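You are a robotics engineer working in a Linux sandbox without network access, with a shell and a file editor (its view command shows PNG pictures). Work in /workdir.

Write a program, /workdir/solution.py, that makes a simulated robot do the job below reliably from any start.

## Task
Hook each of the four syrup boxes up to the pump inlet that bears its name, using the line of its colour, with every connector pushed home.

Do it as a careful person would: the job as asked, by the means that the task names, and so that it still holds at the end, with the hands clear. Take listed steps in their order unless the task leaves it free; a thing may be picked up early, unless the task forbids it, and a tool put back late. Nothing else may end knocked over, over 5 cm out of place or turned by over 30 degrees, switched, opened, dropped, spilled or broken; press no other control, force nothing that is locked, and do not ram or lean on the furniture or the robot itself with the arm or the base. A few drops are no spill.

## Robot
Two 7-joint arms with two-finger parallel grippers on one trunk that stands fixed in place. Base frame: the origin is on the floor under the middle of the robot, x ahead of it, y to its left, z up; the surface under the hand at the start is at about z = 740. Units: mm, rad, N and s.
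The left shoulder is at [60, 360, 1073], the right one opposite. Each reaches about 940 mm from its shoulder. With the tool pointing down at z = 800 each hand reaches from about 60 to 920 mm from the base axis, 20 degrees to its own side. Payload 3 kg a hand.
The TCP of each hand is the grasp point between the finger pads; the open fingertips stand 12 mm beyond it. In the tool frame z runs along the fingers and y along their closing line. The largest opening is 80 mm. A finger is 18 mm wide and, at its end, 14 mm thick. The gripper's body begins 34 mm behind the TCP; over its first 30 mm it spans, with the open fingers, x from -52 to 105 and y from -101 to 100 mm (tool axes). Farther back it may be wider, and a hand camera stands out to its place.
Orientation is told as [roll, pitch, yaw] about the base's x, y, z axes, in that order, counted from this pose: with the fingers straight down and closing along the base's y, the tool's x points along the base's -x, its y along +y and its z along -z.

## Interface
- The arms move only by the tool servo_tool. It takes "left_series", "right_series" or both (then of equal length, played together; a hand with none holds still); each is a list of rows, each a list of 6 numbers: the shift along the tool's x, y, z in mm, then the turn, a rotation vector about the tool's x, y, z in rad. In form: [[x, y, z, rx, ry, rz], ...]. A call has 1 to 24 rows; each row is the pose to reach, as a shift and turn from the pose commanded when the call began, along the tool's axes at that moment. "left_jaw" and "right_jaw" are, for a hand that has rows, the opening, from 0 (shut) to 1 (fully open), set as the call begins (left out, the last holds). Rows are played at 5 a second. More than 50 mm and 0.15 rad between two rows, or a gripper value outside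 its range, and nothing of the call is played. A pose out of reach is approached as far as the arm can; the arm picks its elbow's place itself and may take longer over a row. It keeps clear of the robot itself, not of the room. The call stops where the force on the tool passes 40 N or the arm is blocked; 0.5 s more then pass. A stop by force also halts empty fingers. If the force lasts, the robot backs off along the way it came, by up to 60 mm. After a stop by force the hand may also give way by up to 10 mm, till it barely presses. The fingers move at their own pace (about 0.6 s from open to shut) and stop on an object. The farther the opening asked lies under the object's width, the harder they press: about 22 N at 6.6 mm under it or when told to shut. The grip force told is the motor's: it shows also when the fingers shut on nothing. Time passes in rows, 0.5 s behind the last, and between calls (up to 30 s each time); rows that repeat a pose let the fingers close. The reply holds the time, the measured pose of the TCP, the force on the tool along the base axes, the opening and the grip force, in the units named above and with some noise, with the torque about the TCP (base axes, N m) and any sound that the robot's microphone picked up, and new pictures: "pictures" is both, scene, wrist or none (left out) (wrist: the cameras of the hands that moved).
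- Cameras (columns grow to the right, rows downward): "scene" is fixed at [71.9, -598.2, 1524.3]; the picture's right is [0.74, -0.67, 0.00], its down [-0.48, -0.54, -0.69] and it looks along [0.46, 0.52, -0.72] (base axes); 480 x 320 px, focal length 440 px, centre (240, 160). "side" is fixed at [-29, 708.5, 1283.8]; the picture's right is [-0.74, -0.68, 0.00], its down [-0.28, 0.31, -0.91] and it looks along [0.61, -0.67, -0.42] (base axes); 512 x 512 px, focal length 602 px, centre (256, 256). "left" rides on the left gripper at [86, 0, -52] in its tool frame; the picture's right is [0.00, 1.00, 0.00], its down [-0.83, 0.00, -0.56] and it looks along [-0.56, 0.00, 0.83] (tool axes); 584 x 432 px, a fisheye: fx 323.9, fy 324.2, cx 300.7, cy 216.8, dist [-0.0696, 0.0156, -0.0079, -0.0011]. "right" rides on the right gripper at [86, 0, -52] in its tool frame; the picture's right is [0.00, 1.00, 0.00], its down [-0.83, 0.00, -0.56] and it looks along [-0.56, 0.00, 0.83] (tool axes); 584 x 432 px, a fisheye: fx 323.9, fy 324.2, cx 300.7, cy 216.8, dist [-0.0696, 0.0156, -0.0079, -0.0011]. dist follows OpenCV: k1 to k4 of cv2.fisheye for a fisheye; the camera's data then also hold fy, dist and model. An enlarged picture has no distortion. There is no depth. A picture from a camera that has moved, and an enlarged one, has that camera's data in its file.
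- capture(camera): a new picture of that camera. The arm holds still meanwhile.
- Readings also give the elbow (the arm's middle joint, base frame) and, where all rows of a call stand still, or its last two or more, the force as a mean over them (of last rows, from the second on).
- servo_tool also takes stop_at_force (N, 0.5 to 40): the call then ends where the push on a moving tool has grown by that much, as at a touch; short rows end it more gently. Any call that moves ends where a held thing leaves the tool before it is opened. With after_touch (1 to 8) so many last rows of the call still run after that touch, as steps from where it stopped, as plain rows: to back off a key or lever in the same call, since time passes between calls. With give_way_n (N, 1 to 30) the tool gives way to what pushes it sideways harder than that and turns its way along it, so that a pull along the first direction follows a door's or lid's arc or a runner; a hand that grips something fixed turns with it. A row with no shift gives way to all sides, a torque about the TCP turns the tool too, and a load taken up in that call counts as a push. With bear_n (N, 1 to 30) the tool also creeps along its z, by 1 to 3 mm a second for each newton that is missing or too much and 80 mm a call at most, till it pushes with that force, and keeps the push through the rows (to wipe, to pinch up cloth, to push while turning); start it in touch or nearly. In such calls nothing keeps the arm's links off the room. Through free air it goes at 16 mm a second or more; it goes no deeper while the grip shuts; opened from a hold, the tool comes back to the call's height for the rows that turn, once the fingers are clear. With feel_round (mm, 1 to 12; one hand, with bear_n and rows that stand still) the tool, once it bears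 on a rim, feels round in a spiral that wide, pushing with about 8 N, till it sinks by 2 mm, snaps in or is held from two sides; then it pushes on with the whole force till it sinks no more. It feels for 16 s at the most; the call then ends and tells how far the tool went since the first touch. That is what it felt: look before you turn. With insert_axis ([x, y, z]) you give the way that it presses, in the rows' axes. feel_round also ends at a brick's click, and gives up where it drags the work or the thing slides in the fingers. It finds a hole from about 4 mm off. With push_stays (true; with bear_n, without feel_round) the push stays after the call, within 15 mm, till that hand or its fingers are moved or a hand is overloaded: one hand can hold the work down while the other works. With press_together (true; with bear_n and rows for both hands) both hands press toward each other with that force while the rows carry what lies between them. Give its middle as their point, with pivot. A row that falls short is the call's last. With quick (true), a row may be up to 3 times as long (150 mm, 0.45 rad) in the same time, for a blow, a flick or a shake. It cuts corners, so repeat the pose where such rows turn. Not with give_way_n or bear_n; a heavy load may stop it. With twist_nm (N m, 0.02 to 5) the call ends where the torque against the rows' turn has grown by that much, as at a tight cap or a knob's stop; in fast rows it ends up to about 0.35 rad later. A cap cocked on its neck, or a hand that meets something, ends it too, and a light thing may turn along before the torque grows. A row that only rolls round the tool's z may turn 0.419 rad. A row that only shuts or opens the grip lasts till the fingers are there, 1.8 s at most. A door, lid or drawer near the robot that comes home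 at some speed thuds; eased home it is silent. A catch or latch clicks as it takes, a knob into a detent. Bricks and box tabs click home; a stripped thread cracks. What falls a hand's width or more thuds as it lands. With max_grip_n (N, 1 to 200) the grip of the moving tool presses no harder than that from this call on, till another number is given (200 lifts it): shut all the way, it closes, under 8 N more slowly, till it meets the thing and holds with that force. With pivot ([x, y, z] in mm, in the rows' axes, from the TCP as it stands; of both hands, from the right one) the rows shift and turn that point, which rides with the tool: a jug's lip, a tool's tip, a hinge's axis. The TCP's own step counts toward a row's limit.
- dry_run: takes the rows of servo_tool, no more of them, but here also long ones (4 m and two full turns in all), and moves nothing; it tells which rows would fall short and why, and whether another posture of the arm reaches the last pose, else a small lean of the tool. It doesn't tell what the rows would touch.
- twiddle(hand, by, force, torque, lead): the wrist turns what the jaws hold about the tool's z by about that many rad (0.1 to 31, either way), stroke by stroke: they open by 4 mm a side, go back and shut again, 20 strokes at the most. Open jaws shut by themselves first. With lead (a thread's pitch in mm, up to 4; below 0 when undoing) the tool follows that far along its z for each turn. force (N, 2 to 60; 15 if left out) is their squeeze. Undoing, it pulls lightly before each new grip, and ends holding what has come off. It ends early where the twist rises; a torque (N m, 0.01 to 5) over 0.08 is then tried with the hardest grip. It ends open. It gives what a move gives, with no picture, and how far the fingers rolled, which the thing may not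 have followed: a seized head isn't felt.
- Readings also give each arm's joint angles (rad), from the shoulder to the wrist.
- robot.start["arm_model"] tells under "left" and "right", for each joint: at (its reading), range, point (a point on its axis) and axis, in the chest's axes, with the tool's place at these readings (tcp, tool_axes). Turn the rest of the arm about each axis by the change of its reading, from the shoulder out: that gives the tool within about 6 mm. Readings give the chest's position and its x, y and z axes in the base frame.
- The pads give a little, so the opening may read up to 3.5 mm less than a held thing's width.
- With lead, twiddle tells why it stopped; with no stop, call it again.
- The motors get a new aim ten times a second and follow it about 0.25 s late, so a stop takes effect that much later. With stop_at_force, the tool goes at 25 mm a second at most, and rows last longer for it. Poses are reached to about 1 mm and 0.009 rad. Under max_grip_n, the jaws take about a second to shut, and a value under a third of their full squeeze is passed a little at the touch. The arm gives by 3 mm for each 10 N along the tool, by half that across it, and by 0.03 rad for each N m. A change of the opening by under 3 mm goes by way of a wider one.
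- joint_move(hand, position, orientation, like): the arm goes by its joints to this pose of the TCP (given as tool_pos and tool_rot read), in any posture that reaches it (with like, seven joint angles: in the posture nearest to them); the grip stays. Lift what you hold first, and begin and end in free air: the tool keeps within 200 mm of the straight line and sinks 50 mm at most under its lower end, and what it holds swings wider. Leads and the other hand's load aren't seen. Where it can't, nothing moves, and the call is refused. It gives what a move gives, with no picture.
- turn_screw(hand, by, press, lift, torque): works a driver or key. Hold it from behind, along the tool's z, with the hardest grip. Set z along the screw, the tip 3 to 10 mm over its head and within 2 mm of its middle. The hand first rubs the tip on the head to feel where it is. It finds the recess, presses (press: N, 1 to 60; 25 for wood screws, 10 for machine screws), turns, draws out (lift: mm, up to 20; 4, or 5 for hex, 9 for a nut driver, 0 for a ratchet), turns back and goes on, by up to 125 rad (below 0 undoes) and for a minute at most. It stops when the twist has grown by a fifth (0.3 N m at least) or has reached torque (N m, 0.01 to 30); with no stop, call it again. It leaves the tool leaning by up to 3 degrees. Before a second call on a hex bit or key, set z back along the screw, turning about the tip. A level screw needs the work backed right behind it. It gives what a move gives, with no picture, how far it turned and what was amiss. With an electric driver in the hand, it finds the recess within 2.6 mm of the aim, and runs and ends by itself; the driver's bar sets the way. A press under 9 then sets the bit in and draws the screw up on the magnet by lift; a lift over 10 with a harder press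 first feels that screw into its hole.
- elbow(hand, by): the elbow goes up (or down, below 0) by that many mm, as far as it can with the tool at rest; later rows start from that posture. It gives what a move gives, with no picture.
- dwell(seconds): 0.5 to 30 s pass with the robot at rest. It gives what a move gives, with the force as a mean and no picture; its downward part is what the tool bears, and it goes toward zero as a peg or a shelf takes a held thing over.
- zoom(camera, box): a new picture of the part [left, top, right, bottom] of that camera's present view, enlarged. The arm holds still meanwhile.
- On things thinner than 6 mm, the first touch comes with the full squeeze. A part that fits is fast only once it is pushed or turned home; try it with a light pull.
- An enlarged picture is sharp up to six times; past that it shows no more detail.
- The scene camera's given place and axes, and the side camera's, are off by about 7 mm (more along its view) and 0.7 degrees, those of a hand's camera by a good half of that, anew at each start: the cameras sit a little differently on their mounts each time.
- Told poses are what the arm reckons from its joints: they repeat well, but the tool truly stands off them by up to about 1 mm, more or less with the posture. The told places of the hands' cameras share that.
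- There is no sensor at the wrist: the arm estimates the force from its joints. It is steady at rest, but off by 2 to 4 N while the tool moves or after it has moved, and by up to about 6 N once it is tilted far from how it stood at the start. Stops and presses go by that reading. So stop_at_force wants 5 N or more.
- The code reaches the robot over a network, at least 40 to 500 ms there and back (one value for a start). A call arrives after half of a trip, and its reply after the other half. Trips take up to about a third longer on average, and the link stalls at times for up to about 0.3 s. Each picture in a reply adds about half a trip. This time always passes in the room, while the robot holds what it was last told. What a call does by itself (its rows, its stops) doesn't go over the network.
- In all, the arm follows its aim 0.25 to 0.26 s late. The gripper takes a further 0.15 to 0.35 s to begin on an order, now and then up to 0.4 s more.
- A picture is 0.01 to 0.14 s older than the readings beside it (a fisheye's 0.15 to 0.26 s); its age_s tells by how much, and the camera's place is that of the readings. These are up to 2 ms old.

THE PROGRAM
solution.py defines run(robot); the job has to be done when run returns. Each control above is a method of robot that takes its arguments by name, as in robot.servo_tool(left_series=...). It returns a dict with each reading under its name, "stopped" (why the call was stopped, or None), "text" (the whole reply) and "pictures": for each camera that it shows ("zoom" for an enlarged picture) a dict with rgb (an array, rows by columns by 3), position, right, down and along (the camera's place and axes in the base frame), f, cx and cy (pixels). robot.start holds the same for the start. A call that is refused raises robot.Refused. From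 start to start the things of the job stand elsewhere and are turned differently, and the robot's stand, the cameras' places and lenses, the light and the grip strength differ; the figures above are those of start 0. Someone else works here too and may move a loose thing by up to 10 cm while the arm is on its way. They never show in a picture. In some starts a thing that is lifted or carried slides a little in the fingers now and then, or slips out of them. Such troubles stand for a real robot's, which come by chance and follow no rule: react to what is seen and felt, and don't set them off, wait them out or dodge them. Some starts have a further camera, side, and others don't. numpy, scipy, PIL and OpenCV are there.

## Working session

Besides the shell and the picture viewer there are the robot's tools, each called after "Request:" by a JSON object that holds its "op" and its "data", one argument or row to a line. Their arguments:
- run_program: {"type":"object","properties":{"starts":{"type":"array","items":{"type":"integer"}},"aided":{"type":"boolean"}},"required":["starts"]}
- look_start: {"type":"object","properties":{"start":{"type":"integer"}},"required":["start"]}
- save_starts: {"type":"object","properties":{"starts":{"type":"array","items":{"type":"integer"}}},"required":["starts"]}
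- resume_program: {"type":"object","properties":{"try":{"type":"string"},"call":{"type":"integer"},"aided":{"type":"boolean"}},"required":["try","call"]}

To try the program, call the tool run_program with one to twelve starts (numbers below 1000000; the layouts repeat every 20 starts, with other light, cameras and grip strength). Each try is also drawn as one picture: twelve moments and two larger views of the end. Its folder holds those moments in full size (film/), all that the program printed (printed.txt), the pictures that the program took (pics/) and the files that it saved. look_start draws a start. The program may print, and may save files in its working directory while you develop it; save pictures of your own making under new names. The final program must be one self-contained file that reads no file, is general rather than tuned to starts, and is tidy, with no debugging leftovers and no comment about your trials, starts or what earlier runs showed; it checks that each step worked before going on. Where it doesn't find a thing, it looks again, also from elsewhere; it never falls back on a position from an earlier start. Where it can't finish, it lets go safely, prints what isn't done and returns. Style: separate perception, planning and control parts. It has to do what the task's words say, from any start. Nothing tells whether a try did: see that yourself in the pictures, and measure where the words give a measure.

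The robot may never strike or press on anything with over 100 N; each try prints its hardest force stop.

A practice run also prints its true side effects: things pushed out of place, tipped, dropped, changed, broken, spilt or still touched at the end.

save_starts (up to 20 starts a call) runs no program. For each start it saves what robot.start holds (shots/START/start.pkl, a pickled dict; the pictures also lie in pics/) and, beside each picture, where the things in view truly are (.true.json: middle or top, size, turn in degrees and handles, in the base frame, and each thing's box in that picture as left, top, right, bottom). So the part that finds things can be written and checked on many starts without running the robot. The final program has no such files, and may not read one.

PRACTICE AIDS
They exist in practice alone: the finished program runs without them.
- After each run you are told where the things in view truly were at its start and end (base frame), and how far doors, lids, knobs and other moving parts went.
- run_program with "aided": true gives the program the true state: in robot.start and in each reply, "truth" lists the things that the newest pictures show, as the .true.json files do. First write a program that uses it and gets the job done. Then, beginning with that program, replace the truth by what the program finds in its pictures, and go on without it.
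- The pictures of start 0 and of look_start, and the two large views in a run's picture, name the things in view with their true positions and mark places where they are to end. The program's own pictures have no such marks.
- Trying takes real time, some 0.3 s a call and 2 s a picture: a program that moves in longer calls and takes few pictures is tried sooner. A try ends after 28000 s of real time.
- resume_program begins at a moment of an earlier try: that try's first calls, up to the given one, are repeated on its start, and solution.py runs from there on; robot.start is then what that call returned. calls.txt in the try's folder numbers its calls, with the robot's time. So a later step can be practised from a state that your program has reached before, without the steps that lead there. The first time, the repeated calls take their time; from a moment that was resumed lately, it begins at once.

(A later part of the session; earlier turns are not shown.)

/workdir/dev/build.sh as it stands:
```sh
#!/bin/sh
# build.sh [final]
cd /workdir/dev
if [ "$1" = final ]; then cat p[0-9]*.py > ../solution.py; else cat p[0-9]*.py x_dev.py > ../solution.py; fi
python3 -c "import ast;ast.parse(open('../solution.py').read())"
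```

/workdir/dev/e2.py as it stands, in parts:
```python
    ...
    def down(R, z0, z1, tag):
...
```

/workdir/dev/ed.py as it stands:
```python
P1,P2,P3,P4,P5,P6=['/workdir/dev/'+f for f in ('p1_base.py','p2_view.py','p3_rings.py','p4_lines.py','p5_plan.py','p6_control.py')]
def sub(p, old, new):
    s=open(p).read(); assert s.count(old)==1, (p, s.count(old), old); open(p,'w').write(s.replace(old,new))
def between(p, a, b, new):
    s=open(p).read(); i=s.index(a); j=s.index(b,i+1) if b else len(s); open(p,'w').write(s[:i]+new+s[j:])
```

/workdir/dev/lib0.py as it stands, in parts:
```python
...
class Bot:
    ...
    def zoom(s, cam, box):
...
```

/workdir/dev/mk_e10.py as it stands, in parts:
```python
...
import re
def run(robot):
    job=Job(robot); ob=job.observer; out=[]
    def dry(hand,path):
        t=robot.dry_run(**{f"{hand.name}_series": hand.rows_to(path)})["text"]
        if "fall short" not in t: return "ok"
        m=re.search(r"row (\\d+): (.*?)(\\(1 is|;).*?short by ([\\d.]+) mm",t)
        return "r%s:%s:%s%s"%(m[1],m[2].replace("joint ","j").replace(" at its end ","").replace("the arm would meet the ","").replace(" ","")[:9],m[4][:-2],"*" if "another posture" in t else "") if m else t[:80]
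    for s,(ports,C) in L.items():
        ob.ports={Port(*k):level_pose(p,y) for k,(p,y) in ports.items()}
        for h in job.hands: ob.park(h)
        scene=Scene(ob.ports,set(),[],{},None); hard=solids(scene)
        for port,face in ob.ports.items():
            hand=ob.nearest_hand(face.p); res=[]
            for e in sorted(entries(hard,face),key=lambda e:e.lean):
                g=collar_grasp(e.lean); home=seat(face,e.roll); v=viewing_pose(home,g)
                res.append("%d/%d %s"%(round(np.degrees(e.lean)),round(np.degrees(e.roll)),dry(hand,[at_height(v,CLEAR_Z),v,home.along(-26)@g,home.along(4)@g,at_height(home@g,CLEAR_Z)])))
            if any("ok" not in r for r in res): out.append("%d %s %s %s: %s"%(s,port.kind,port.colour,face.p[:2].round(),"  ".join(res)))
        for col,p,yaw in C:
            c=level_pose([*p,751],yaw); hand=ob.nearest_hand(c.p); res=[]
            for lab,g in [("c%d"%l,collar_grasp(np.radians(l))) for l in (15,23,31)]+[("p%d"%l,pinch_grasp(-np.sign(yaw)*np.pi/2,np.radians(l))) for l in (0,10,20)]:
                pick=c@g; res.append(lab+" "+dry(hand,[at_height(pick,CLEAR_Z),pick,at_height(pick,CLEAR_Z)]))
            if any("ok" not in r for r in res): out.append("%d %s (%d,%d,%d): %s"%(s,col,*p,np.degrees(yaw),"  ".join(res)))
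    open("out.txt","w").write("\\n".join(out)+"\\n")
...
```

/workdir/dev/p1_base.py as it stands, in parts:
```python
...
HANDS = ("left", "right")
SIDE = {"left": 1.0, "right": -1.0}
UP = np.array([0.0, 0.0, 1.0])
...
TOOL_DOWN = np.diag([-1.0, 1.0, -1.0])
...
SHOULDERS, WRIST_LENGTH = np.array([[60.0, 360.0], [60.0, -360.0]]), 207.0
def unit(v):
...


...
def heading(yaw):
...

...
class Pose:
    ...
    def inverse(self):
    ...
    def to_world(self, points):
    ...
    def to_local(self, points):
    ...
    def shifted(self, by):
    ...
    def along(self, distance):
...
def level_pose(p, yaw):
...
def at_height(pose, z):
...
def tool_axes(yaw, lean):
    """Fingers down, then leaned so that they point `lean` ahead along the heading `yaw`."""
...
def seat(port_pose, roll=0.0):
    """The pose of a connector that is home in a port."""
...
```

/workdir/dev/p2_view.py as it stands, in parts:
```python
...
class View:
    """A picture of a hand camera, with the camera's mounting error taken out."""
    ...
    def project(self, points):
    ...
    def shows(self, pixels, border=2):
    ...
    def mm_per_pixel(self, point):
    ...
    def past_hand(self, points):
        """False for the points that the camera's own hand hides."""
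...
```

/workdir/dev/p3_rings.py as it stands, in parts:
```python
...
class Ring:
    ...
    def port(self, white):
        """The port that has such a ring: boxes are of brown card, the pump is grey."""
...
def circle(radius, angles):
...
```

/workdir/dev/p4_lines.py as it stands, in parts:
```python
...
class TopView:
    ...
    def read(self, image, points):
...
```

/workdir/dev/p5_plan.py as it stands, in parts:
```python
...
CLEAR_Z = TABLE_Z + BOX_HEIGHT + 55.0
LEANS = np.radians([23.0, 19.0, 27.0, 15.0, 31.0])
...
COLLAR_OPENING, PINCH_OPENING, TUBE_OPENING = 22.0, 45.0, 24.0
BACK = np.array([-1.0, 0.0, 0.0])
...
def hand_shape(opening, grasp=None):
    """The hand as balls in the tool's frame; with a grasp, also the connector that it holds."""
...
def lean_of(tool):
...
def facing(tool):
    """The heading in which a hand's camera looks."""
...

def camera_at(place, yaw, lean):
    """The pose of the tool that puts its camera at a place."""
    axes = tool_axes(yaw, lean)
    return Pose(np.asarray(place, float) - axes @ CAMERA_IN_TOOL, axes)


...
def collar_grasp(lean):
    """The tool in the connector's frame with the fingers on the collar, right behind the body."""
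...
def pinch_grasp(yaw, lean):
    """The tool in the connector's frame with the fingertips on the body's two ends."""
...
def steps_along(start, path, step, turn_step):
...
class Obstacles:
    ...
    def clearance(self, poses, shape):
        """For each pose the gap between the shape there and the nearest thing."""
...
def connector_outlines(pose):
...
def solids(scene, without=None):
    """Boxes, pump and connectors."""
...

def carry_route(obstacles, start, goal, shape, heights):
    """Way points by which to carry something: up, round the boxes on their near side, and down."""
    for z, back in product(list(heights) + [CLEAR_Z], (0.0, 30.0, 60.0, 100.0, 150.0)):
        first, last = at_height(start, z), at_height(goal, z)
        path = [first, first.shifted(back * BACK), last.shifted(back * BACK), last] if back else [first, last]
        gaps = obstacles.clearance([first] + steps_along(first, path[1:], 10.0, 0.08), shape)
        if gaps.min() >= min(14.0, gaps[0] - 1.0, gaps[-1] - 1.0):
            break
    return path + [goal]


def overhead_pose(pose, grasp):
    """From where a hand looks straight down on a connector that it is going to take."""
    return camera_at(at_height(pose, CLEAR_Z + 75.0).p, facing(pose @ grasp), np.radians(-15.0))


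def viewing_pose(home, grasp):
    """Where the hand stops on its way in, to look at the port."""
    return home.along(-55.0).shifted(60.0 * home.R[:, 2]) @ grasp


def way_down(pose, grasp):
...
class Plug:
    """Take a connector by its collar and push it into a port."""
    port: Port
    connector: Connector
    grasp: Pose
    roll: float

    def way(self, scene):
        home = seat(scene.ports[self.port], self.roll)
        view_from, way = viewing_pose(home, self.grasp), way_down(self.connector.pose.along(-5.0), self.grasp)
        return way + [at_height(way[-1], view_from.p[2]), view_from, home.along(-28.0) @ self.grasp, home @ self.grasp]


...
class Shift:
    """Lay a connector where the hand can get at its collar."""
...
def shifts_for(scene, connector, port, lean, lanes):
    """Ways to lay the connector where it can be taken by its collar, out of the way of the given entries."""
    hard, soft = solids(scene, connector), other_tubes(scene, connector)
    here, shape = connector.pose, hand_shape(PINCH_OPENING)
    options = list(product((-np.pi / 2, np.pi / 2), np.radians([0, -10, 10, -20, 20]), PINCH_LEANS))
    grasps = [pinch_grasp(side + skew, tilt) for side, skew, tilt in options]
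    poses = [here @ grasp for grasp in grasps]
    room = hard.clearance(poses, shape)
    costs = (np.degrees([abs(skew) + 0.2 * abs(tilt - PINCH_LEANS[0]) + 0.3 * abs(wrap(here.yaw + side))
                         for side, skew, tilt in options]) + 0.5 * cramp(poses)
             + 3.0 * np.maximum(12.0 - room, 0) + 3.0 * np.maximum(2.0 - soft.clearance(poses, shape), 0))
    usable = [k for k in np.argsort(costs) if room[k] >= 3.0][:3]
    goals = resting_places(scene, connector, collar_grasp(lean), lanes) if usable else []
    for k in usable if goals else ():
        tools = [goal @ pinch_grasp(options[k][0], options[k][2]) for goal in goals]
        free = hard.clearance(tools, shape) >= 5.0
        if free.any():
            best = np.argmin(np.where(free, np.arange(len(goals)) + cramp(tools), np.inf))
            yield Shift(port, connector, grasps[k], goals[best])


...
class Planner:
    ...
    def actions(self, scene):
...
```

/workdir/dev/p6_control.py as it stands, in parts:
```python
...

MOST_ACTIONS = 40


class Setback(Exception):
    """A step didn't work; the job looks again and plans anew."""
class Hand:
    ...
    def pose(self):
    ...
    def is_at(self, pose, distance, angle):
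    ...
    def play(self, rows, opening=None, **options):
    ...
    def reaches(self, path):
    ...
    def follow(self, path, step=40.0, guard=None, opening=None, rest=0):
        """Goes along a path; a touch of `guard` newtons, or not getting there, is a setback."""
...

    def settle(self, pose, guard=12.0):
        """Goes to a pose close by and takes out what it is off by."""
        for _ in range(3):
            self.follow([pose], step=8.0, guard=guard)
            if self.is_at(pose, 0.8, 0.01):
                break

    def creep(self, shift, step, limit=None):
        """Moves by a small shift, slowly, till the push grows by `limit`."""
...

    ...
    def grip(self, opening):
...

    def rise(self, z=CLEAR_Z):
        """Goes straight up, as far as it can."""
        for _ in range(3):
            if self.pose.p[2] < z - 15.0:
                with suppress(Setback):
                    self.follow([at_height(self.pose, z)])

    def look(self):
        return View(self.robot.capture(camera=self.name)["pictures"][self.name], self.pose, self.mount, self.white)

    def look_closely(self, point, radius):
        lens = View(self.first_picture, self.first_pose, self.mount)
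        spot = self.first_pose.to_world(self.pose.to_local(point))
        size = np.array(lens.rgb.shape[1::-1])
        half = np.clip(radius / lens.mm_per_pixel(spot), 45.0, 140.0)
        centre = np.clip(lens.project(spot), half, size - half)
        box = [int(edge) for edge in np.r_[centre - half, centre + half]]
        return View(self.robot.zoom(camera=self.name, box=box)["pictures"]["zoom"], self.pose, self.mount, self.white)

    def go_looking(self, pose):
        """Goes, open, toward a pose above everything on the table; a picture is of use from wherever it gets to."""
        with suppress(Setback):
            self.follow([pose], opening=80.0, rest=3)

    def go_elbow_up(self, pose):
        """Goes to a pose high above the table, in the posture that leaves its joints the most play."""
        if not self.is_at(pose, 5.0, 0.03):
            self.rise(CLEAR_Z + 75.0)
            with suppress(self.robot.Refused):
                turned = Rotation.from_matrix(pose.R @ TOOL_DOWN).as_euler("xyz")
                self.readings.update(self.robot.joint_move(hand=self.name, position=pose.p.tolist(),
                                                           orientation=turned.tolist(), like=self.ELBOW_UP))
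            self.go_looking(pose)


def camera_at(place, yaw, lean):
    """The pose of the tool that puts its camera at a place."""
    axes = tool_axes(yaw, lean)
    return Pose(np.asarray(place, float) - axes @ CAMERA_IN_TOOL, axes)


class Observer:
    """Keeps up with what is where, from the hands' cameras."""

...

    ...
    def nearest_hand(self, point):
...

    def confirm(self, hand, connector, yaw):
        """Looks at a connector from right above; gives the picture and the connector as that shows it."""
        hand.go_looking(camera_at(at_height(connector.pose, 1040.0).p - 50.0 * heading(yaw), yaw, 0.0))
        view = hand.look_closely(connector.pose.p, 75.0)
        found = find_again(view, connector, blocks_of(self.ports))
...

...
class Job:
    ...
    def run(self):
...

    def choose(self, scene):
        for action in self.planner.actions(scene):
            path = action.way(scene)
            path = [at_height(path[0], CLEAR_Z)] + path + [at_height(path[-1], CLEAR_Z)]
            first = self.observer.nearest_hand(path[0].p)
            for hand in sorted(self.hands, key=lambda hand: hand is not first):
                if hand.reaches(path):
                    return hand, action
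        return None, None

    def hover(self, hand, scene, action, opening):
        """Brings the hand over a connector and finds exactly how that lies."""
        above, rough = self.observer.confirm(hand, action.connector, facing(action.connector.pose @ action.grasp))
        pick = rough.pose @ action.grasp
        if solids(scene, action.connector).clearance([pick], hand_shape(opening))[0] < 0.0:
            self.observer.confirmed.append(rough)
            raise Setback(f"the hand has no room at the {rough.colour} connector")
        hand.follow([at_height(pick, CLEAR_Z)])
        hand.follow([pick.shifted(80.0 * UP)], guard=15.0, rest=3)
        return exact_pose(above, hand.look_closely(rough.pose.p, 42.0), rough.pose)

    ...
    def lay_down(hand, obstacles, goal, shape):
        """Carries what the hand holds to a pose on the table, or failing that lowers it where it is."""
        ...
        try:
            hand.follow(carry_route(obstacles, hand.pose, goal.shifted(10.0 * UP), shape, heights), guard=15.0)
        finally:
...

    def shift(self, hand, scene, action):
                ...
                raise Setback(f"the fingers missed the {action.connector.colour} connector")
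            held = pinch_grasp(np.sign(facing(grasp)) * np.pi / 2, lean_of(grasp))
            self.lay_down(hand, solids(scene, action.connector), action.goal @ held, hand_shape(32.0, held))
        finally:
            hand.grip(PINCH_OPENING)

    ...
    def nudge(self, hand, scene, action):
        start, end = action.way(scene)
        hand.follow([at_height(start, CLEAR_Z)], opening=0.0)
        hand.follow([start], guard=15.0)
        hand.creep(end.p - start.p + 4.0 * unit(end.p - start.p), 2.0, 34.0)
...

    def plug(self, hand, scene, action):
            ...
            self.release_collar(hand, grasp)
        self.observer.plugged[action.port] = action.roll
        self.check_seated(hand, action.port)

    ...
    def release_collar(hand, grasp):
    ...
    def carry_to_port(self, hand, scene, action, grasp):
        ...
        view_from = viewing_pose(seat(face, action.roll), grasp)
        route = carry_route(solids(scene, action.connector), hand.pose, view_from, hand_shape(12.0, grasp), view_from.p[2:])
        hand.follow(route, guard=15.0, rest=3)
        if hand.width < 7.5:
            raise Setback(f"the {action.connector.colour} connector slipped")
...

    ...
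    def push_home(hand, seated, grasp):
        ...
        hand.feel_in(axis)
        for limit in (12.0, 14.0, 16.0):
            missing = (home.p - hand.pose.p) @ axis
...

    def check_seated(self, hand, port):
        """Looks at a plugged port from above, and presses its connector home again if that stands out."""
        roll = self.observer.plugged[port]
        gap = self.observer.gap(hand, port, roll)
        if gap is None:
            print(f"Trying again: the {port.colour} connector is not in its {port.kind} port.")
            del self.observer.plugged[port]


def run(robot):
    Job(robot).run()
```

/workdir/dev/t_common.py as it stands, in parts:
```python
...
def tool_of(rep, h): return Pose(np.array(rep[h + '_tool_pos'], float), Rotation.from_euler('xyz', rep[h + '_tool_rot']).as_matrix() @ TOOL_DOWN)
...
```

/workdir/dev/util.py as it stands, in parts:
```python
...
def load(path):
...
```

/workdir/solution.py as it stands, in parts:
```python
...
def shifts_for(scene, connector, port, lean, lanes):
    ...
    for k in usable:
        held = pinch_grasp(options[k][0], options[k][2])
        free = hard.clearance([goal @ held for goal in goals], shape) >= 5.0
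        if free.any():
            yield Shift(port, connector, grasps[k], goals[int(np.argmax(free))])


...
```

```bash
cd /workdir/dev && cat > /tmp/edit1.py <<'EOF'
import sys; sys.path.insert(0, '/workdir/dev')
from ed import *
# ---- planning
between(P5, 'def carry_route(', 'def overhead_pose(', '''def carry_routes(obstacles, start, goal, shape, heights):
    """Free ways by which to carry something, the lowest and shortest first: up, round the boxes' near side, and down."""
    for z, back in product(list(heights) + [CLEAR_Z], (0.0, 30.0, 60.0, 100.0, 150.0)):
        first, last = at_height(start, z), at_height(goal, z)
        path = [first, first.shifted(back * BACK), last.shifted(back * BACK), last] if back else [first, last]
        gaps = obstacles.clearance([first] + steps_along(first, path[1:], 10.0, 0.08), shape)
        if gaps.min() >= min(14.0, gaps[0] - 1.0, gaps[-1] - 1.0):
            yield path + [goal]


''')
sub(P5, '''    grasp: Pose
    goal: Pose

    def way(self, _scene):
        way, goal = way_down(self.connector.pose, self.grasp), self.goal @ self.grasp
''', '''    grasp: Pose
    held: Pose
    goal: Pose

    def way(self, _scene):
        way, goal = way_down(self.connector.pose, self.grasp), self.goal @ self.held
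''')
sub(P5, '''        tools = [goal @ pinch_grasp(options[k][0], options[k][2]) for goal in goals]
''', '''        held = pinch_grasp(options[k][0], options[k][2])
        tools = [goal @ held for goal in goals]
''')
sub(P5, 'Shift(port, connector, grasps[k], goals[best])', 'Shift(port, connector, grasps[k], held, goals[best])')
# ---- control
between(P6, 'def camera_at(', 'class Observer', '')
between(P6, '    def settle(', '    def creep(', '''    def carry(self, routes, rest=0):
        """Goes by the first of the routes that is in its reach."""
        route = next((route for route in routes if self.reaches(route)), None)
        if route is None:
            raise Setback(f"the {self.name} hand has no way to go")
        self.follow(route, guard=15.0, rest=rest)

    def settle(self, pose, guard=12.0):
        """Goes to a pose close by and takes out what it is off by."""
        for _ in range(3):
            self.follow([pose], step=8.0, guard=guard)
            if self.is_at(pose, 0.8, 0.01):
                break

''')
between(P6, '    def rise(', 'class Observer', '''    def rise(self, z=CLEAR_Z):
        """Goes straight up; if the arm is too cramped for that, it sets the tool upright and makes off from its shoulder."""
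        for cramped in (False, False, True, True):
            if self.pose.p[2] < z - 15.0:
                goal = at_height(self.pose, z)
                if cramped:
                    outward = unit(np.r_[goal.p[:2] - SHOULDERS[HANDS.index(self.name)], 0.0])
                    goal = Pose(goal.p + 50.0 * outward, tool_axes(facing(goal), 0.0))
                with suppress(Setback):
                    self.follow([goal], guard=15.0 if cramped else None)

    def view_of(self, picture):
        return View(picture, self.pose, self.mount, self.white, self.width)

    def look(self):
        return self.view_of(self.robot.capture(camera=self.name)["pictures"][self.name])

    def look_closely(self, point, radius):
        lens = View(self.first_picture, self.first_pose, self.mount)
        spot = self.first_pose.to_world(self.pose.to_local(point))
        size = np.array(lens.rgb.shape[1::-1])
        half = np.clip(radius / lens.mm_per_pixel(spot), 45.0, 140.0)
        centre = np.clip(lens.project(spot), half, size - half)
        box = [int(edge) for edge in np.r_[centre - half, centre + half]]
        return self.view_of(self.robot.zoom(camera=self.name, box=box)["pictures"]["zoom"])

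    def go_looking(self, pose):
        """Goes, open, toward a pose above everything on the table; a picture is of use from wherever it gets to."""
        with suppress(Setback):
            self.follow([pose], guard=15.0 if self.pose.p[2] < CLEAR_Z - 45.0 else None, opening=80.0, rest=3)

    def go_elbow_up(self, pose):
        """Goes to a pose high above the table, in the posture that leaves its joints the most play."""
        if self.is_at(pose, 5.0, 0.03):
            return
        self.rise(CLEAR_Z + 75.0)
        if self.pose.p[2] > CLEAR_Z + 50.0:
            turned = Rotation.from_matrix(pose.R @ TOOL_DOWN).as_euler("xyz")
            with suppress(self.robot.Refused):
                self.readings.update(self.robot.joint_move(hand=self.name, position=pose.p.tolist(),
                                                           orientation=turned.tolist(), like=self.ELBOW_UP))
        self.go_looking(pose)


''')
sub(P6, '''    def confirm(self, hand, connector, yaw):
        """Looks at a connector from right above; gives the picture and the connector as that shows it."""
        hand.go_looking(camera_at(at_height(connector.pose, 1040.0).p - 50.0 * heading(yaw), yaw, 0.0))
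''', '''    def confirm(self, hand, connector, grasp):
        """Looks at a connector from right above; gives the picture and the connector as that shows it."""
        hand.go_looking(overhead_pose(connector.pose, grasp))
''')
sub(P6, 'self.observer.confirm(hand, action.connector, facing(action.connector.pose @ action.grasp))', 'self.observer.confirm(hand, action.connector, action.grasp)')
between(P6, '    def choose(', '    def hover(', '''    def choose(self, scene):
        for action in self.planner.actions(scene):
            path = action.way(scene)
            first = self.observer.nearest_hand(path[0].p)
            for hand in sorted(self.hands, key=lambda hand: hand is not first):
                self.make_room(hand, path)
                if hand.reaches(path + [at_height(path[-1], CLEAR_Z)]):
                    return hand, action
        return None, None

    def make_room(self, hand, path):
        """Takes the other hand out to its side if the path comes near it."""
        other = next(other for other in self.hands if other is not hand)
        side = SIDE[other.name]
        if min(side * (other.pose.p[1] - pose.p[1]) for pose in path) < 300.0:
            other.go_elbow_up(camera_at([330.0, 620.0 * side, 1190.0], 0.0, 0.0))

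''')
sub(P6, '''        hand.follow([at_height(pick, CLEAR_Z)])
        hand.follow([pick.shifted(80.0 * UP)], guard=15.0, rest=3)
''', '''        if not hand.reaches([at_height(pick, CLEAR_Z), pick]):
            raise Setback(f"the {hand.name} hand can't get down to the {rough.colour} connector")
        hand.follow([at_height(pick, CLEAR_Z)])
        hand.follow([pick.shifted(80.0 * UP)], guard=15.0, rest=3)
''')
sub(P6, 'hand.follow(carry_route(obstacles, hand.pose, goal.shifted(10.0 * UP), shape, heights), guard=15.0)', 'hand.carry(carry_routes(obstacles, hand.pose, goal.shifted(10.0 * UP), shape, heights))')
sub(P6, '''            held = pinch_grasp(np.sign(facing(grasp)) * np.pi / 2, lean_of(grasp))
            self.lay_down(hand, solids(scene, action.connector), action.goal @ held, hand_shape(32.0, held))
''', '''            self.lay_down(hand, solids(scene, action.connector), action.goal @ action.held, hand_shape(32.0, action.held))
''')
sub(P6, '''        start, end = action.way(scene)
        hand.follow([at_height(start, CLEAR_Z)], opening=0.0)
''', '''        above, start, end, _ = action.way(scene)
        hand.follow([above], opening=0.0)
''')
sub(P6, '''        route = carry_route(solids(scene, action.connector), hand.pose, view_from, hand_shape(12.0, grasp), view_from.p[2:])
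        hand.follow(route, guard=15.0, rest=3)
''', '''        obstacles, shape = solids(scene, action.connector), hand_shape(12.0, grasp)
        hand.carry(carry_routes(obstacles, hand.pose, view_from, shape, view_from.p[2:]), rest=3)
''')
sub(P6, '(12.0, 14.0, 16.0)', '(14.0, 18.0, 22.0)')
sub(P6, 'self.observer.plugged[action.port] = action.roll', 'self.observer.plugged[action.port] = action')
between(P6, '    def check_seated(', 'def run(', '''    def check_seated(self, hand, port):
        """Looks at a plugged port from above, and presses its connector home again if that stands out."""
        plug = self.observer.plugged[port]
        gap = self.observer.gap(hand, port, plug.roll)
        for _ in range(2):
            if gap is not None and gap > MOST_GAP:
                with suppress(Setback):
                    self.press_again(hand, seat(self.observer.ports[port], plug.roll), plug.grasp, gap)
                hand.rise()
                gap = self.observer.gap(hand, port, plug.roll)
        if gap is None or gap > MOST_GAP:
            print(f"Trying again: the {port.colour} connector is not home in its {port.kind} port.")
            del self.observer.plugged[port]

    def press_again(self, hand, seated, grasp, gap):
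        """Pushes on the body of a connector that stands out of its port, with the fingers astride its collar."""
        behind = seated.along(-gap - 5.0) @ grasp
        above = behind.shifted(30.0 * seated.R[:, 2])
        self.make_room(hand, [above])
        hand.follow([at_height(above, CLEAR_Z)], opening=COLLAR_OPENING)
        hand.follow([above], guard=12.0)
        hand.settle(behind, guard=8.0)
        hand.grip(15.0)
        hand.creep((gap + 8.5) * seated.R[:, 0], 1.0, 18.0)
        self.release_collar(hand, grasp)


''')
sub(P6, 'MOST_ACTIONS = 40\n', 'MOST_ACTIONS = 40\nMOST_GAP = 4.0\n')
EOF
python3 /tmp/edit1.py && cat > t35.py <<'EOF'
exec(open('/workdir/dev/t_common.py').read())
# is the ring in sight from the viewing pose, past hand and held connector?
st = pickle.load(open('/workdir/shots/0/start.pkl','rb'))
t0 = tool_of(st,'left'); v0 = View(st['pictures']['left'], t0); rel = t0.inverse() @ v0.told
face = level_pose([585,0,790],0)
for lean in sorted(LEANS):
    for roll in (0, .5):
        g = collar_grasp(lean); tool = viewing_pose(seat(face, roll), g)
        v = View(st['pictures']['left'], tool, opening=9.0); v.camera = tool @ rel
        pts = face.to_world(circle(20.0, np.arange(48)*np.pi/24))
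        px = v.project(pts)
        conn = (tool @ g.inverse())
        hull = [cv2.convexHull(v.project(o).astype(np.float32)) for o in connector_outlines(conn)]
        hid = np.array([max(cv2.pointPolygonTest(h, tuple(map(float,p)), False) for h in hull) >= 0 for p in px])
        print(round(np.degrees(lean)), roll, 'past', v.past_hand(pts).sum(), 'shows', v.shows(px).sum(), 'hidden by conn', hid.sum(), 'centre', v.project(face.p), 'elev', np.degrees(np.arctan2(v.camera.p[2]-790, 585-v.camera.p[0])))
EOF
python3 t35.py; ./build.sh && echo built
```

```text
15 0 past 23 shows 48 hidden by conn 11 centre [299.15 303.68] elev 25.26280547702766
15 0.5 past 23 shows 48 hidden by conn 12 centre [299.15 303.68] elev 22.543869648418976
19 0 past 31 shows 48 hidden by conn 0 centre [299.18 291.55] elev 23.434222700767926
19 0.5 past 30 shows 48 hidden by conn 0 centre [299.18 291.55] elev 20.874414923528082
23 0 past 39 shows 48 hidden by conn 0 centre [299.21 279.37] elev 21.608656403071453
23 0.5 past 39 shows 48 hidden by conn 0 centre [299.21 279.37] elev 19.21698602855696
27 0 past 48 shows 48 hidden by conn 0 centre [299.24 267.13] elev 19.78433424630529
27 0.5 past 48 shows 48 hidden by conn 0 centre [299.24 267.13] elev 17.569285714149974
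31 0 past 48 shows 48 hidden by conn 0 centre [299.26 254.88] elev 17.959460780905037
31 0.5 past 48 shows 48 hidden by conn 0 centre [299.26 254.88] elev 15.929016614259686
built
```

```bash
cd /workdir/dev && for h in 70 75; do sed "s/tool = viewing_pose(seat(face, roll), g)/hm = seat(face, roll); tool = hm.along(-55.0).shifted($h * hm.R[:, 2]) @ g/" t35.py > /tmp/t35b.py; echo h $h; python3 /tmp/t35b.py | cut -c1-90; done
```

```text
h 70
h 75Traceback (most recent call last):
  File "/tmp/t35b.py", line 1, in <module>
    exec(open('/workdir/dev/t_common.py').read())
    ~~~~^^^^^^^^^^^^^^^^^^^^^^^^^^^^^^^^^^^^^^^^^
  File "<string>", line 4, in <module>
ModuleNotFoundError: No module named 'util'
Traceback (most recent call last):
  File "/tmp/t35b.py", line 1, in <module>
    exec(open('/workdir/dev/t_common.py').read())
    ~~~~^^^^^^^^^^^^^^^^^^^^^^^^^^^^^^^^^^^^^^^^^
  File "<string>", line 4, in <module>
ModuleNotFoundError: No module named 'util'
```

```bash
cd /workdir/dev && for h in 70 75; do sed "s/tool = viewing_pose(seat(face, roll), g)/hm = seat(face, roll); tool = hm.along(-55.0).shifted($h * hm.R[:, 2]) @ g/" t35.py > t35b.py; echo h $h; python3 t35b.py | cut -c1-90; done; rm t35b.py
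```

```text
h 70
15 0 past 31 shows 48 hidden by conn 0 centre [299.2  290.62] elev 27.601157572463986
15 0.5 past 31 shows 48 hidden by conn 0 centre [299.2  290.62] elev 24.692401232489562
19 0 past 41 shows 48 hidden by conn 0 centre [299.23 278.2 ] elev 25.81602364251726
19 0.5 past 41 shows 48 hidden by conn 0 centre [299.23 278.2 ] elev 23.050127301659657
23 0 past 48 shows 48 hidden by conn 0 centre [299.25 265.72] elev 24.035662361704055
23 0.5 past 48 shows 48 hidden by conn 0 centre [299.25 265.72] elev 21.421865426482732
27 0 past 48 shows 48 hidden by conn 0 centre [299.28 253.19] elev 22.25854671886534
27 0.5 past 48 shows 48 hidden by conn 0 centre [299.28 253.19] elev 19.80556979814586
31 0 past 48 shows 48 hidden by conn 0 centre [299.31 240.62] elev 20.48313014515665
31 0.5 past 48 shows 48 hidden by conn 0 centre [299.31 240.62] elev 18.19919805238007
h 75
15 0 past 35 shows 48 hidden by conn 0 centre [299.22 284.27] elev 28.734536069304163
15 0.5 past 36 shows 48 hidden by conn 0 centre [299.22 284.27] elev 25.739946400861676
19 0 past 48 shows 48 hidden by conn 0 centre [299.25 271.7 ] elev 26.97254191866539
19 0.5 past 48 shows 48 hidden by conn 0 centre [299.25 271.7 ] elev 24.11261802500917
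23 0 past 48 shows 48 hidden by conn 0 centre [299.27 259.07] elev 25.216245917005867
23 0.5 past 48 shows 48 hidden by conn 0 centre [299.27 259.07] elev 22.500284324224744
27 0 past 48 shows 48 hidden by conn 0 centre [299.3  246.38] elev 23.464254974666943
27 0.5 past 48 shows 48 hidden by conn 0 centre [299.3  246.38] elev 20.901034903370718
31 0 past 48 shows 48 hidden by conn 0 centre [299.33 233.66] elev 21.715160425716547
31 0.5 past 48 shows 48 hidden by conn 0 centre [299.33 233.66] elev 19.312965978391137
```

```bash
cd /workdir/dev && sed -i 's/shifted(60.0 \* home.R\[:, 2\])/shifted(70.0 * home.R[:, 2])/' p5_plan.py && ./build.sh
```

```text
(no output)
```

Request:
{"op": "run_program", "data": {
  "starts": [24,21,37,20,31,22],
  "aided": true
}}

```text
start 24: the program ran to its end; ended at 1644 s after 870 calls; force stops 0; side effects: none; picture: runs/015_start24/film.png
truly, at the start (base frame, mm): orange syrup line middle [259.0, -60.0, 744.0]; orange connector middle [232.0, 227.0, 751.0], turned -10.0 degrees; orange connector middle [343.0, -339.0, 751.0], turned -169.0 degrees; red syrup line middle [297.0, 56.0, 744.0]; red connector middle [254.0, 346.0, 751.0], turned 4.0 degrees; red connector middle [286.0, -232.0, 751.0], turned 163.0 degrees; brown syrup line middle [414.0, 120.0, 744.0]; brown connector middle [396.0, 413.0, 751.0], turned 2.0 degrees; brown connector middle [361.0, -162.0, 751.0], turned 151.0 degrees; green syrup line middle [382.0, 48.0, 745.0]; green connector middle [362.0, 310.0, 751.0], turned -31.0 degrees; green connector middle [449.0, -218.0, 751.0], turned 172.0 degrees; lime syrup box middle [609.0, 246.0, 835.0], turned -94.0 degrees; cola syrup box middle [544.0, 386.0, 835.0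], turned -91.0 degrees; orange syrup box middle [611.0, -175.0, 835.0], turned -86.0 degrees; tea syrup box middle [546.0, -311.0, 835.0], turned -88.0 degrees
truly, at the end (base frame, mm): orange syrup line middle [379.0, -44.0, 762.0]; orange connector middle [518.0, 123.0, 789.0], turned -90.0 degrees; orange connector middle [509.0, -182.0, 790.0], turned -85.0 degrees; red syrup line middle [305.0, 141.0, 754.0]; red connector middle [248.0, 390.0, 751.0], turned -7.0 degrees; red connector middle [519.0, 63.0, 790.0], turned -91.0 degrees; brown syrup line middle [388.0, -94.0, 766.0]; brown connector middle [519.0, 3.0, 790.0], turned 88.0 degrees; brown connector middle [446.0, -314.0, 790.0], turned 92.0 degrees; green syrup line middle [345.0, 110.0, 752.0]; green connector middle [351.0, 379.0, 751.0], turned -26.0 degrees; green connector middle [520.0, -57.0, 790.0], turned -90.0 degrees; cola syrup box middle [544.0, 386.0, 835.0], turned -91.0 degrees; lime syrup box middle [609.0, 246.0, 835.0], turned -94.0 degrees; tea syrup box middle [546.0, -311.0, 835.0], turned -88.0 degrees; orange syrup box middle [611.0, -175.0, 835.0], turned -86.0 degrees
Trying again: the right hand can't get down to the orange connector.
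Trying again: the right hand has no way to go.
Trying again: the connector didn't click home.
Trying again: the connector didn't click home.
Trying again: the connector didn't click home.
Trying again: the fingers missed the brown connector's collar.
Trying again: the port is not where it was.
Trying again: the right hand can't get down to the brown connector.
Not done: the lime line is not in its box port.
Not done: the cola line is not in its box port.

start 21: the program ran to its end; ended at 2306 s after 1013 calls; force stops 2, the hardest at 50 N; side effects: none; picture: runs/015_start21/film.png
truly, at the start (base frame, mm): orange syrup line middle [262.0, 92.0, 744.0]; orange connector middle [241.0, 386.0, 751.0], turned 4.0 degrees; orange connector middle [279.0, -203.0, 751.0], turned -176.0 degrees; red syrup line middle [335.0, 9.0, 744.0]; red connector middle [332.0, 304.0, 751.0], turned 0.0 degrees; red connector middle [332.0, -287.0, 751.0], turned -180.0 degrees; brown syrup line middle [474.0, -42.0, 744.0]; brown connector middle [481.0, 253.0, 751.0], turned -4.0 degrees; brown connector middle [477.0, -338.0, 751.0], turned -178.0 degrees; green syrup line middle [456.0, 192.0, 744.0]; green connector middle [468.0, 487.0, 751.0], turned -3.0 degrees; green connector middle [439.0, -102.0, 751.0], turned 177.0 degrees; orange syrup box middle [585.0, -125.0, 835.0], turned -100.0 degrees; tea syrup box middle [607.0, -301.0, 835.0], turned -114.0 degrees; lime syrup box middle [610.0, 291.0, 835.0], turned -94.0 degrees; cola syrup box middle [600.0, 437.0, 835.0], turned -91.0 degrees
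truly, at the end (base frame, mm): orange syrup line middle [359.0, 57.0, 767.0]; orange connector middle [516.0, 173.0, 790.0], turned -89.0 degrees; orange connector middle [485.0, -108.0, 790.0], turned -101.0 degrees; red syrup line middle [378.0, 264.0, 763.0]; red connector middle [500.0, 439.0, 790.0], turned -91.0 degrees; red connector middle [519.0, 113.0, 789.0], turned 98.0 degrees; brown syrup line middle [379.0, -97.0, 767.0]; brown connector middle [519.0, 53.0, 790.0], turned -149.0 degrees; brown connector middle [516.0, -260.0, 790.0], turned -114.0 degrees; green syrup line middle [375.0, 134.0, 763.0]; green connector middle [507.0, 295.0, 790.0], turned -92.0 degrees; green connector middle [517.0, -6.0, 791.0], turned -91.0 degrees; cola syrup box middle [600.0, 437.0, 835.0], turned -91.0 degrees; tea syrup box middle [607.0, -301.0, 835.0], turned -114.0 degrees; lime syrup box middle [609.0, 290.0, 835.0], turned -93.0 degrees; orange syrup box middle [585.0, -125.0, 835.0], turned -100.0 degrees
Trying again: the connector didn't click home.
Trying again: the right hand was stopped in row 2 (right hand): the force on the tool changed by as much as was asked.
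Trying again: the left hand fell short.
Trying again: the brown connector is not home in its pump port.
Trying again: the brown connector is not where it was.
Trying again: the brown connector lies otherwise than it seemed to.
Trying again: the brown connector lies otherwise than it seemed to.
Trying again: the left hand was stopped in row 5 (left hand): the force on the tool changed by as much as was asked.
Trying again: the red connector is not home in its pump port.

start 37: the program ran to its end; ended at 1558 s after 758 calls; force stops 0; side effects: none; picture: runs/015_start37/film.png
truly, at the start (base frame, mm): orange syrup line middle [268.0, 108.0, 744.0]; orange connector middle [253.0, 402.0, 751.0], turned 3.0 degrees; orange connector middle [280.0, -187.0, 751.0], turned -177.0 degrees; red syrup line middle [338.0, -19.0, 744.0]; red connector middle [330.0, 276.0, 751.0], turned 1.0 degrees; red connector middle [342.0, -314.0, 751.0], turned -179.0 degrees; brown syrup line middle [376.0, 62.0, 744.0]; brown connector middle [366.0, 357.0, 751.0], turned 2.0 degrees; brown connector middle [383.0, -233.0, 751.0], turned -178.0 degrees; green syrup line middle [485.0, 143.0, 744.0]; green connector middle [482.0, 435.0, 751.0], turned -9.0 degrees; green connector middle [487.0, -151.0, 751.0], turned 180.0 degrees; orange syrup box middle [604.0, -126.0, 835.0], turned -89.0 degrees; tea syrup box middle [555.0, -275.0, 835.0], turned -91.0 degrees; lime syrup box middle [583.0, 293.0, 837.0], turned -102.0 degrees; cola syrup box middle [610.0, 475.0, 835.0], turned -76.0 degrees
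truly, at the end (base frame, mm): orange syrup line middle [373.0, 28.0, 762.0]; orange connector middle [520.0, 173.0, 790.0], turned -90.0 degrees; orange connector middle [504.0, -127.0, 790.0], turned -89.0 degrees; red syrup line middle [386.0, 262.0, 760.0]; red connector middle [513.0, 451.0, 790.0], turned -76.0 degrees; red connector middle [519.0, 113.0, 790.0], turned -89.0 degrees; brown syrup line middle [356.0, -93.0, 760.0]; brown connector middle [519.0, 53.0, 790.0], turned -90.0 degrees; brown connector middle [455.0, -273.0, 790.0], turned -92.0 degrees; green syrup line middle [433.0, 203.0, 752.0]; green connector middle [312.0, 422.0, 751.0], turned 59.0 degrees; green connector middle [519.0, -7.0, 790.0], turned -90.0 degrees; lime syrup box middle [566.0, 323.0, 837.0], turned -120.0 degrees; tea syrup box middle [556.0, -275.0, 835.0], turned -91.0 degrees; cola syrup box middle [610.0, 475.0, 835.0], turned -76.0 degrees; orange syrup box middle [604.0, -126.0, 835.0], turned -89.0 degrees
Trying again: the right hand was stopped in row 4 (right hand): the force on the tool changed by as much as was asked.
Trying again: the left hand was stopped in row 2 (left hand): the force on the tool changed by as much as was asked.
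Trying again: the left hand has no way to go.
Trying again: the left hand has no way to go.
Trying again: the left hand was stopped in row 2 (left hand): the force on the tool changed by as much as was asked.
Not done: the lime line is not in its box port.

start 20: the program ran to its end; ended at 1360 s after 713 calls; force stops 0; side effects: none; picture: runs/015_start20/film.png
truly, at the start (base frame, mm): orange syrup line middle [431.0, -97.0, 744.0]; orange connector middle [382.0, 194.0, 751.0], turned 10.0 degrees; orange connector middle [481.0, -388.0, 751.0], turned -171.0 degrees; red syrup line middle [490.0, 58.0, 747.0]; red connector middle [462.0, 351.0, 751.0], turned 1.0 degrees; red connector middle [542.0, -232.0, 755.0], turned -169.0 degrees; brown syrup line middle [515.0, -73.0, 744.0]; brown connector middle [493.0, 222.0, 751.0], turned 4.0 degrees; brown connector middle [532.0, -367.0, 751.0], turned -176.0 degrees; green syrup line middle [589.0, 108.0, 744.0]; green connector middle [603.0, 402.0, 751.0], turned -3.0 degrees; green connector middle [570.0, -187.0, 751.0], turned 177.0 degrees; lime syrup box middle [725.0, 188.0, 835.0], turned -80.0 degrees; orange syrup box middle [723.0, -213.0, 835.0], turned -91.0 degrees; tea syrup box middle [756.0, -361.0, 835.0], turned -88.0 degrees; cola syrup box middle [763.0, 360.0, 835.0], turned -88.0 degrees
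truly, at the end (base frame, mm): orange syrup line middle [471.0, -44.0, 759.0]; orange connector middle [669.0, 73.0, 790.0], turned -90.0 degrees; orange connector middle [513.0, -189.0, 751.0], turned -96.0 degrees; red syrup line middle [552.0, 144.0, 771.0]; red connector middle [663.0, 357.0, 790.0], turned -88.0 degrees; red connector middle [669.0, 13.0, 790.0], turned -90.0 degrees; brown syrup line middle [528.0, -129.0, 762.0]; brown connector middle [670.0, -46.0, 790.0], turned -91.0 degrees; brown connector middle [643.0, -315.0, 789.0], turned -106.0 degrees; green syrup line middle [508.0, 23.0, 758.0]; green connector middle [626.0, 170.0, 789.0], turned -80.0 degrees; green connector middle [670.0, -107.0, 790.0], turned -91.0 degrees; tea syrup box middle [744.0, -340.0, 835.0], turned -104.0 degrees; cola syrup box middle [763.0, 360.0, 835.0], turned -88.0 degrees; orange syrup box middle [723.0, -213.0, 835.0], turned -91.0 degrees; lime syrup box middle [725.0, 188.0, 835.0], turned -80.0 degrees
Trying again: the hand has no room at the green connector.
Trying again: the brown connector is not home in its box port.
Trying again: the brown connector is not where it was.
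Trying again: the brown connector is not where it was.
Trying again: the brown connector lies otherwise than it seemed to.
Trying again: the brown connector is not where it was.
Trying again: the right hand was stopped in row 3 (right hand): the force on the tool changed by as much as was asked.
Trying again: the right hand was stopped in row 3 (right hand): the force on the tool changed by as much as was asked.
Trying again: the brown connector is not where it was.
Trying again: the brown connector lies otherwise than it seemed to.
Trying again: the right hand was stopped in row 4 (right hand): the force on the tool changed by as much as was asked.
Not done: the tea line is not in its box port.

start 31: the program ran to its end; ended at 815 s after 422 calls; force stops 0; side effects: none; picture: runs/015_start31/film.png
truly, at the start (base frame, mm): orange syrup line middle [324.0, -9.0, 744.0]; orange connector middle [316.0, 285.0, 751.0], turned 1.0 degrees; orange connector middle [327.0, -305.0, 751.0], turned -179.0 degrees; red syrup line middle [423.0, 128.0, 744.0]; red connector middle [444.0, 422.0, 751.0], turned -5.0 degrees; red connector middle [398.0, -166.0, 751.0], turned 175.0 degrees; brown syrup line middle [473.0, 123.0, 744.0]; brown connector middle [502.0, 417.0, 751.0], turned -6.0 degrees; brown connector middle [440.0, -170.0, 751.0], turned 174.0 degrees; green syrup line middle [502.0, -45.0, 744.0]; green connector middle [527.0, 249.0, 751.0], turned -5.0 degrees; green connector middle [473.0, -339.0, 751.0], turned 175.0 degrees; lime syrup box middle [670.0, 258.0, 835.0], turned -90.0 degrees; orange syrup box middle [670.0, -192.0, 835.0], turned -90.0 degrees; cola syrup box middle [653.0, 395.0, 835.0], turned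 -82.0 degrees; tea syrup box middle [660.0, -331.0, 835.0], turned -93.0 degrees
truly, at the end (base frame, mm): orange syrup line middle [434.0, -47.0, 764.0]; orange connector middle [570.0, 123.0, 790.0], turned -89.0 degrees; orange connector middle [570.0, -192.0, 790.0], turned -90.0 degrees; red syrup line middle [440.0, 181.0, 762.0]; red connector middle [554.0, 381.0, 790.0], turned -82.0 degrees; red connector middle [570.0, 63.0, 790.0], turned -90.0 degrees; brown syrup line middle [463.0, -106.0, 769.0]; brown connector middle [570.0, 3.0, 790.0], turned -90.0 degrees; brown connector middle [560.0, -326.0, 789.0], turned 87.0 degrees; green syrup line middle [448.0, 73.0, 758.0]; green connector middle [570.0, 258.0, 790.0], turned -90.0 degrees; green connector middle [569.0, -57.0, 790.0], turned -90.0 degrees; cola syrup box middle [653.0, 395.0, 835.0], turned -82.0 degrees; tea syrup box middle [660.0, -331.0, 835.0], turned -93.0 degrees; lime syrup box middle [670.0, 258.0, 835.0], turned -90.0 degrees; orange syrup box middle [670.0, -192.0, 835.0], turned -90.0 degrees

start 22: the program ran to its end; ended at 2201 s after 1287 calls; force stops 1, the hardest at 40 N; side effects: none; picture: runs/015_start22/film.png
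truly, at the start (base frame, mm): orange syrup line middle [370.0, 41.0, 744.0]; orange connector middle [422.0, 331.0, 751.0], turned -10.0 degrees; orange connector middle [320.0, -250.0, 751.0], turned 170.0 degrees; red syrup line middle [369.0, -96.0, 746.0]; red connector middle [364.0, 199.0, 751.0], turned 0.0 degrees; red connector middle [366.0, -391.0, 751.0], turned -180.0 degrees; brown syrup line middle [446.0, -153.0, 746.0]; brown connector middle [431.0, 140.0, 751.0], turned 3.0 degrees; brown connector middle [468.0, -445.0, 751.0], turned -178.0 degrees; green syrup line middle [452.0, -109.0, 746.0]; green connector middle [502.0, 180.0, 751.0], turned -9.0 degrees; green connector middle [409.0, -399.0, 751.0], turned 171.0 degrees; lime syrup box middle [638.0, 165.0, 835.0], turned -88.0 degrees; orange syrup box middle [616.0, -266.0, 835.0], turned -103.0 degrees; tea syrup box middle [643.0, -468.0, 835.0], turned -124.0 degrees; cola syrup box middle [640.0, 309.0, 835.0], turned -83.0 degrees
truly, at the end (base frame, mm): orange syrup line middle [318.0, -10.0, 710.0]; orange connector middle [570.0, 23.0, 790.0], turned -90.0 degrees; orange connector middle [211.0, -27.0, 490.0], turned 114.0 degrees; red syrup line middle [421.0, 120.0, 764.0]; red connector middle [539.0, 297.0, 789.0], turned -83.0 degrees; red connector middle [570.0, -37.0, 791.0], turned -89.0 degrees; brown syrup line middle [431.0, -223.0, 760.0]; brown connector middle [568.0, -97.0, 790.0], turned -91.0 degrees; brown connector middle [560.0, -413.0, 790.0], turned -124.0 degrees; green syrup line middle [421.0, -14.0, 759.0]; green connector middle [537.0, 161.0, 790.0], turned -88.0 degrees; green connector middle [570.0, -157.0, 790.0], turned -90.0 degrees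; cola syrup box middle [640.0, 309.0, 835.0], turned -83.0 degrees; orange syrup box middle [619.0, -265.0, 835.0], turned -103.0 degrees; tea syrup box middle [643.0, -468.0, 835.0], turned -124.0 degrees; lime syrup box middle [638.0, 165.0, 835.0], turned -88.0 degrees
Trying again: the connector didn't click home.
Trying again: the connector didn't click home.
Trying again: the connector didn't click home.
Trying again: the connector didn't click home.
Trying again: the connector didn't click home.
Trying again: the connector didn't click home.
Trying again: the connector didn't click home.
Trying again: the connector didn't click home.
Trying again: the right hand fell short.
Trying again: the right hand fell short.
Trying again: the right hand was stopped in row 2 (right hand): the force on the tool changed by as much as was asked.
Trying again: the connector didn't click home.
Trying again: the brown connector is not home in its box port.
Trying again: the fingers missed the brown tube.
Trying again: the fingers missed the brown tube.
Trying again: the fingers missed the brown tube.
Trying again: the fingers missed the brown tube.
Trying again: the brown connector is not where it was.
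Not done: the tea line is not in its box port.
Not done: the orange line is not in its box port.
```

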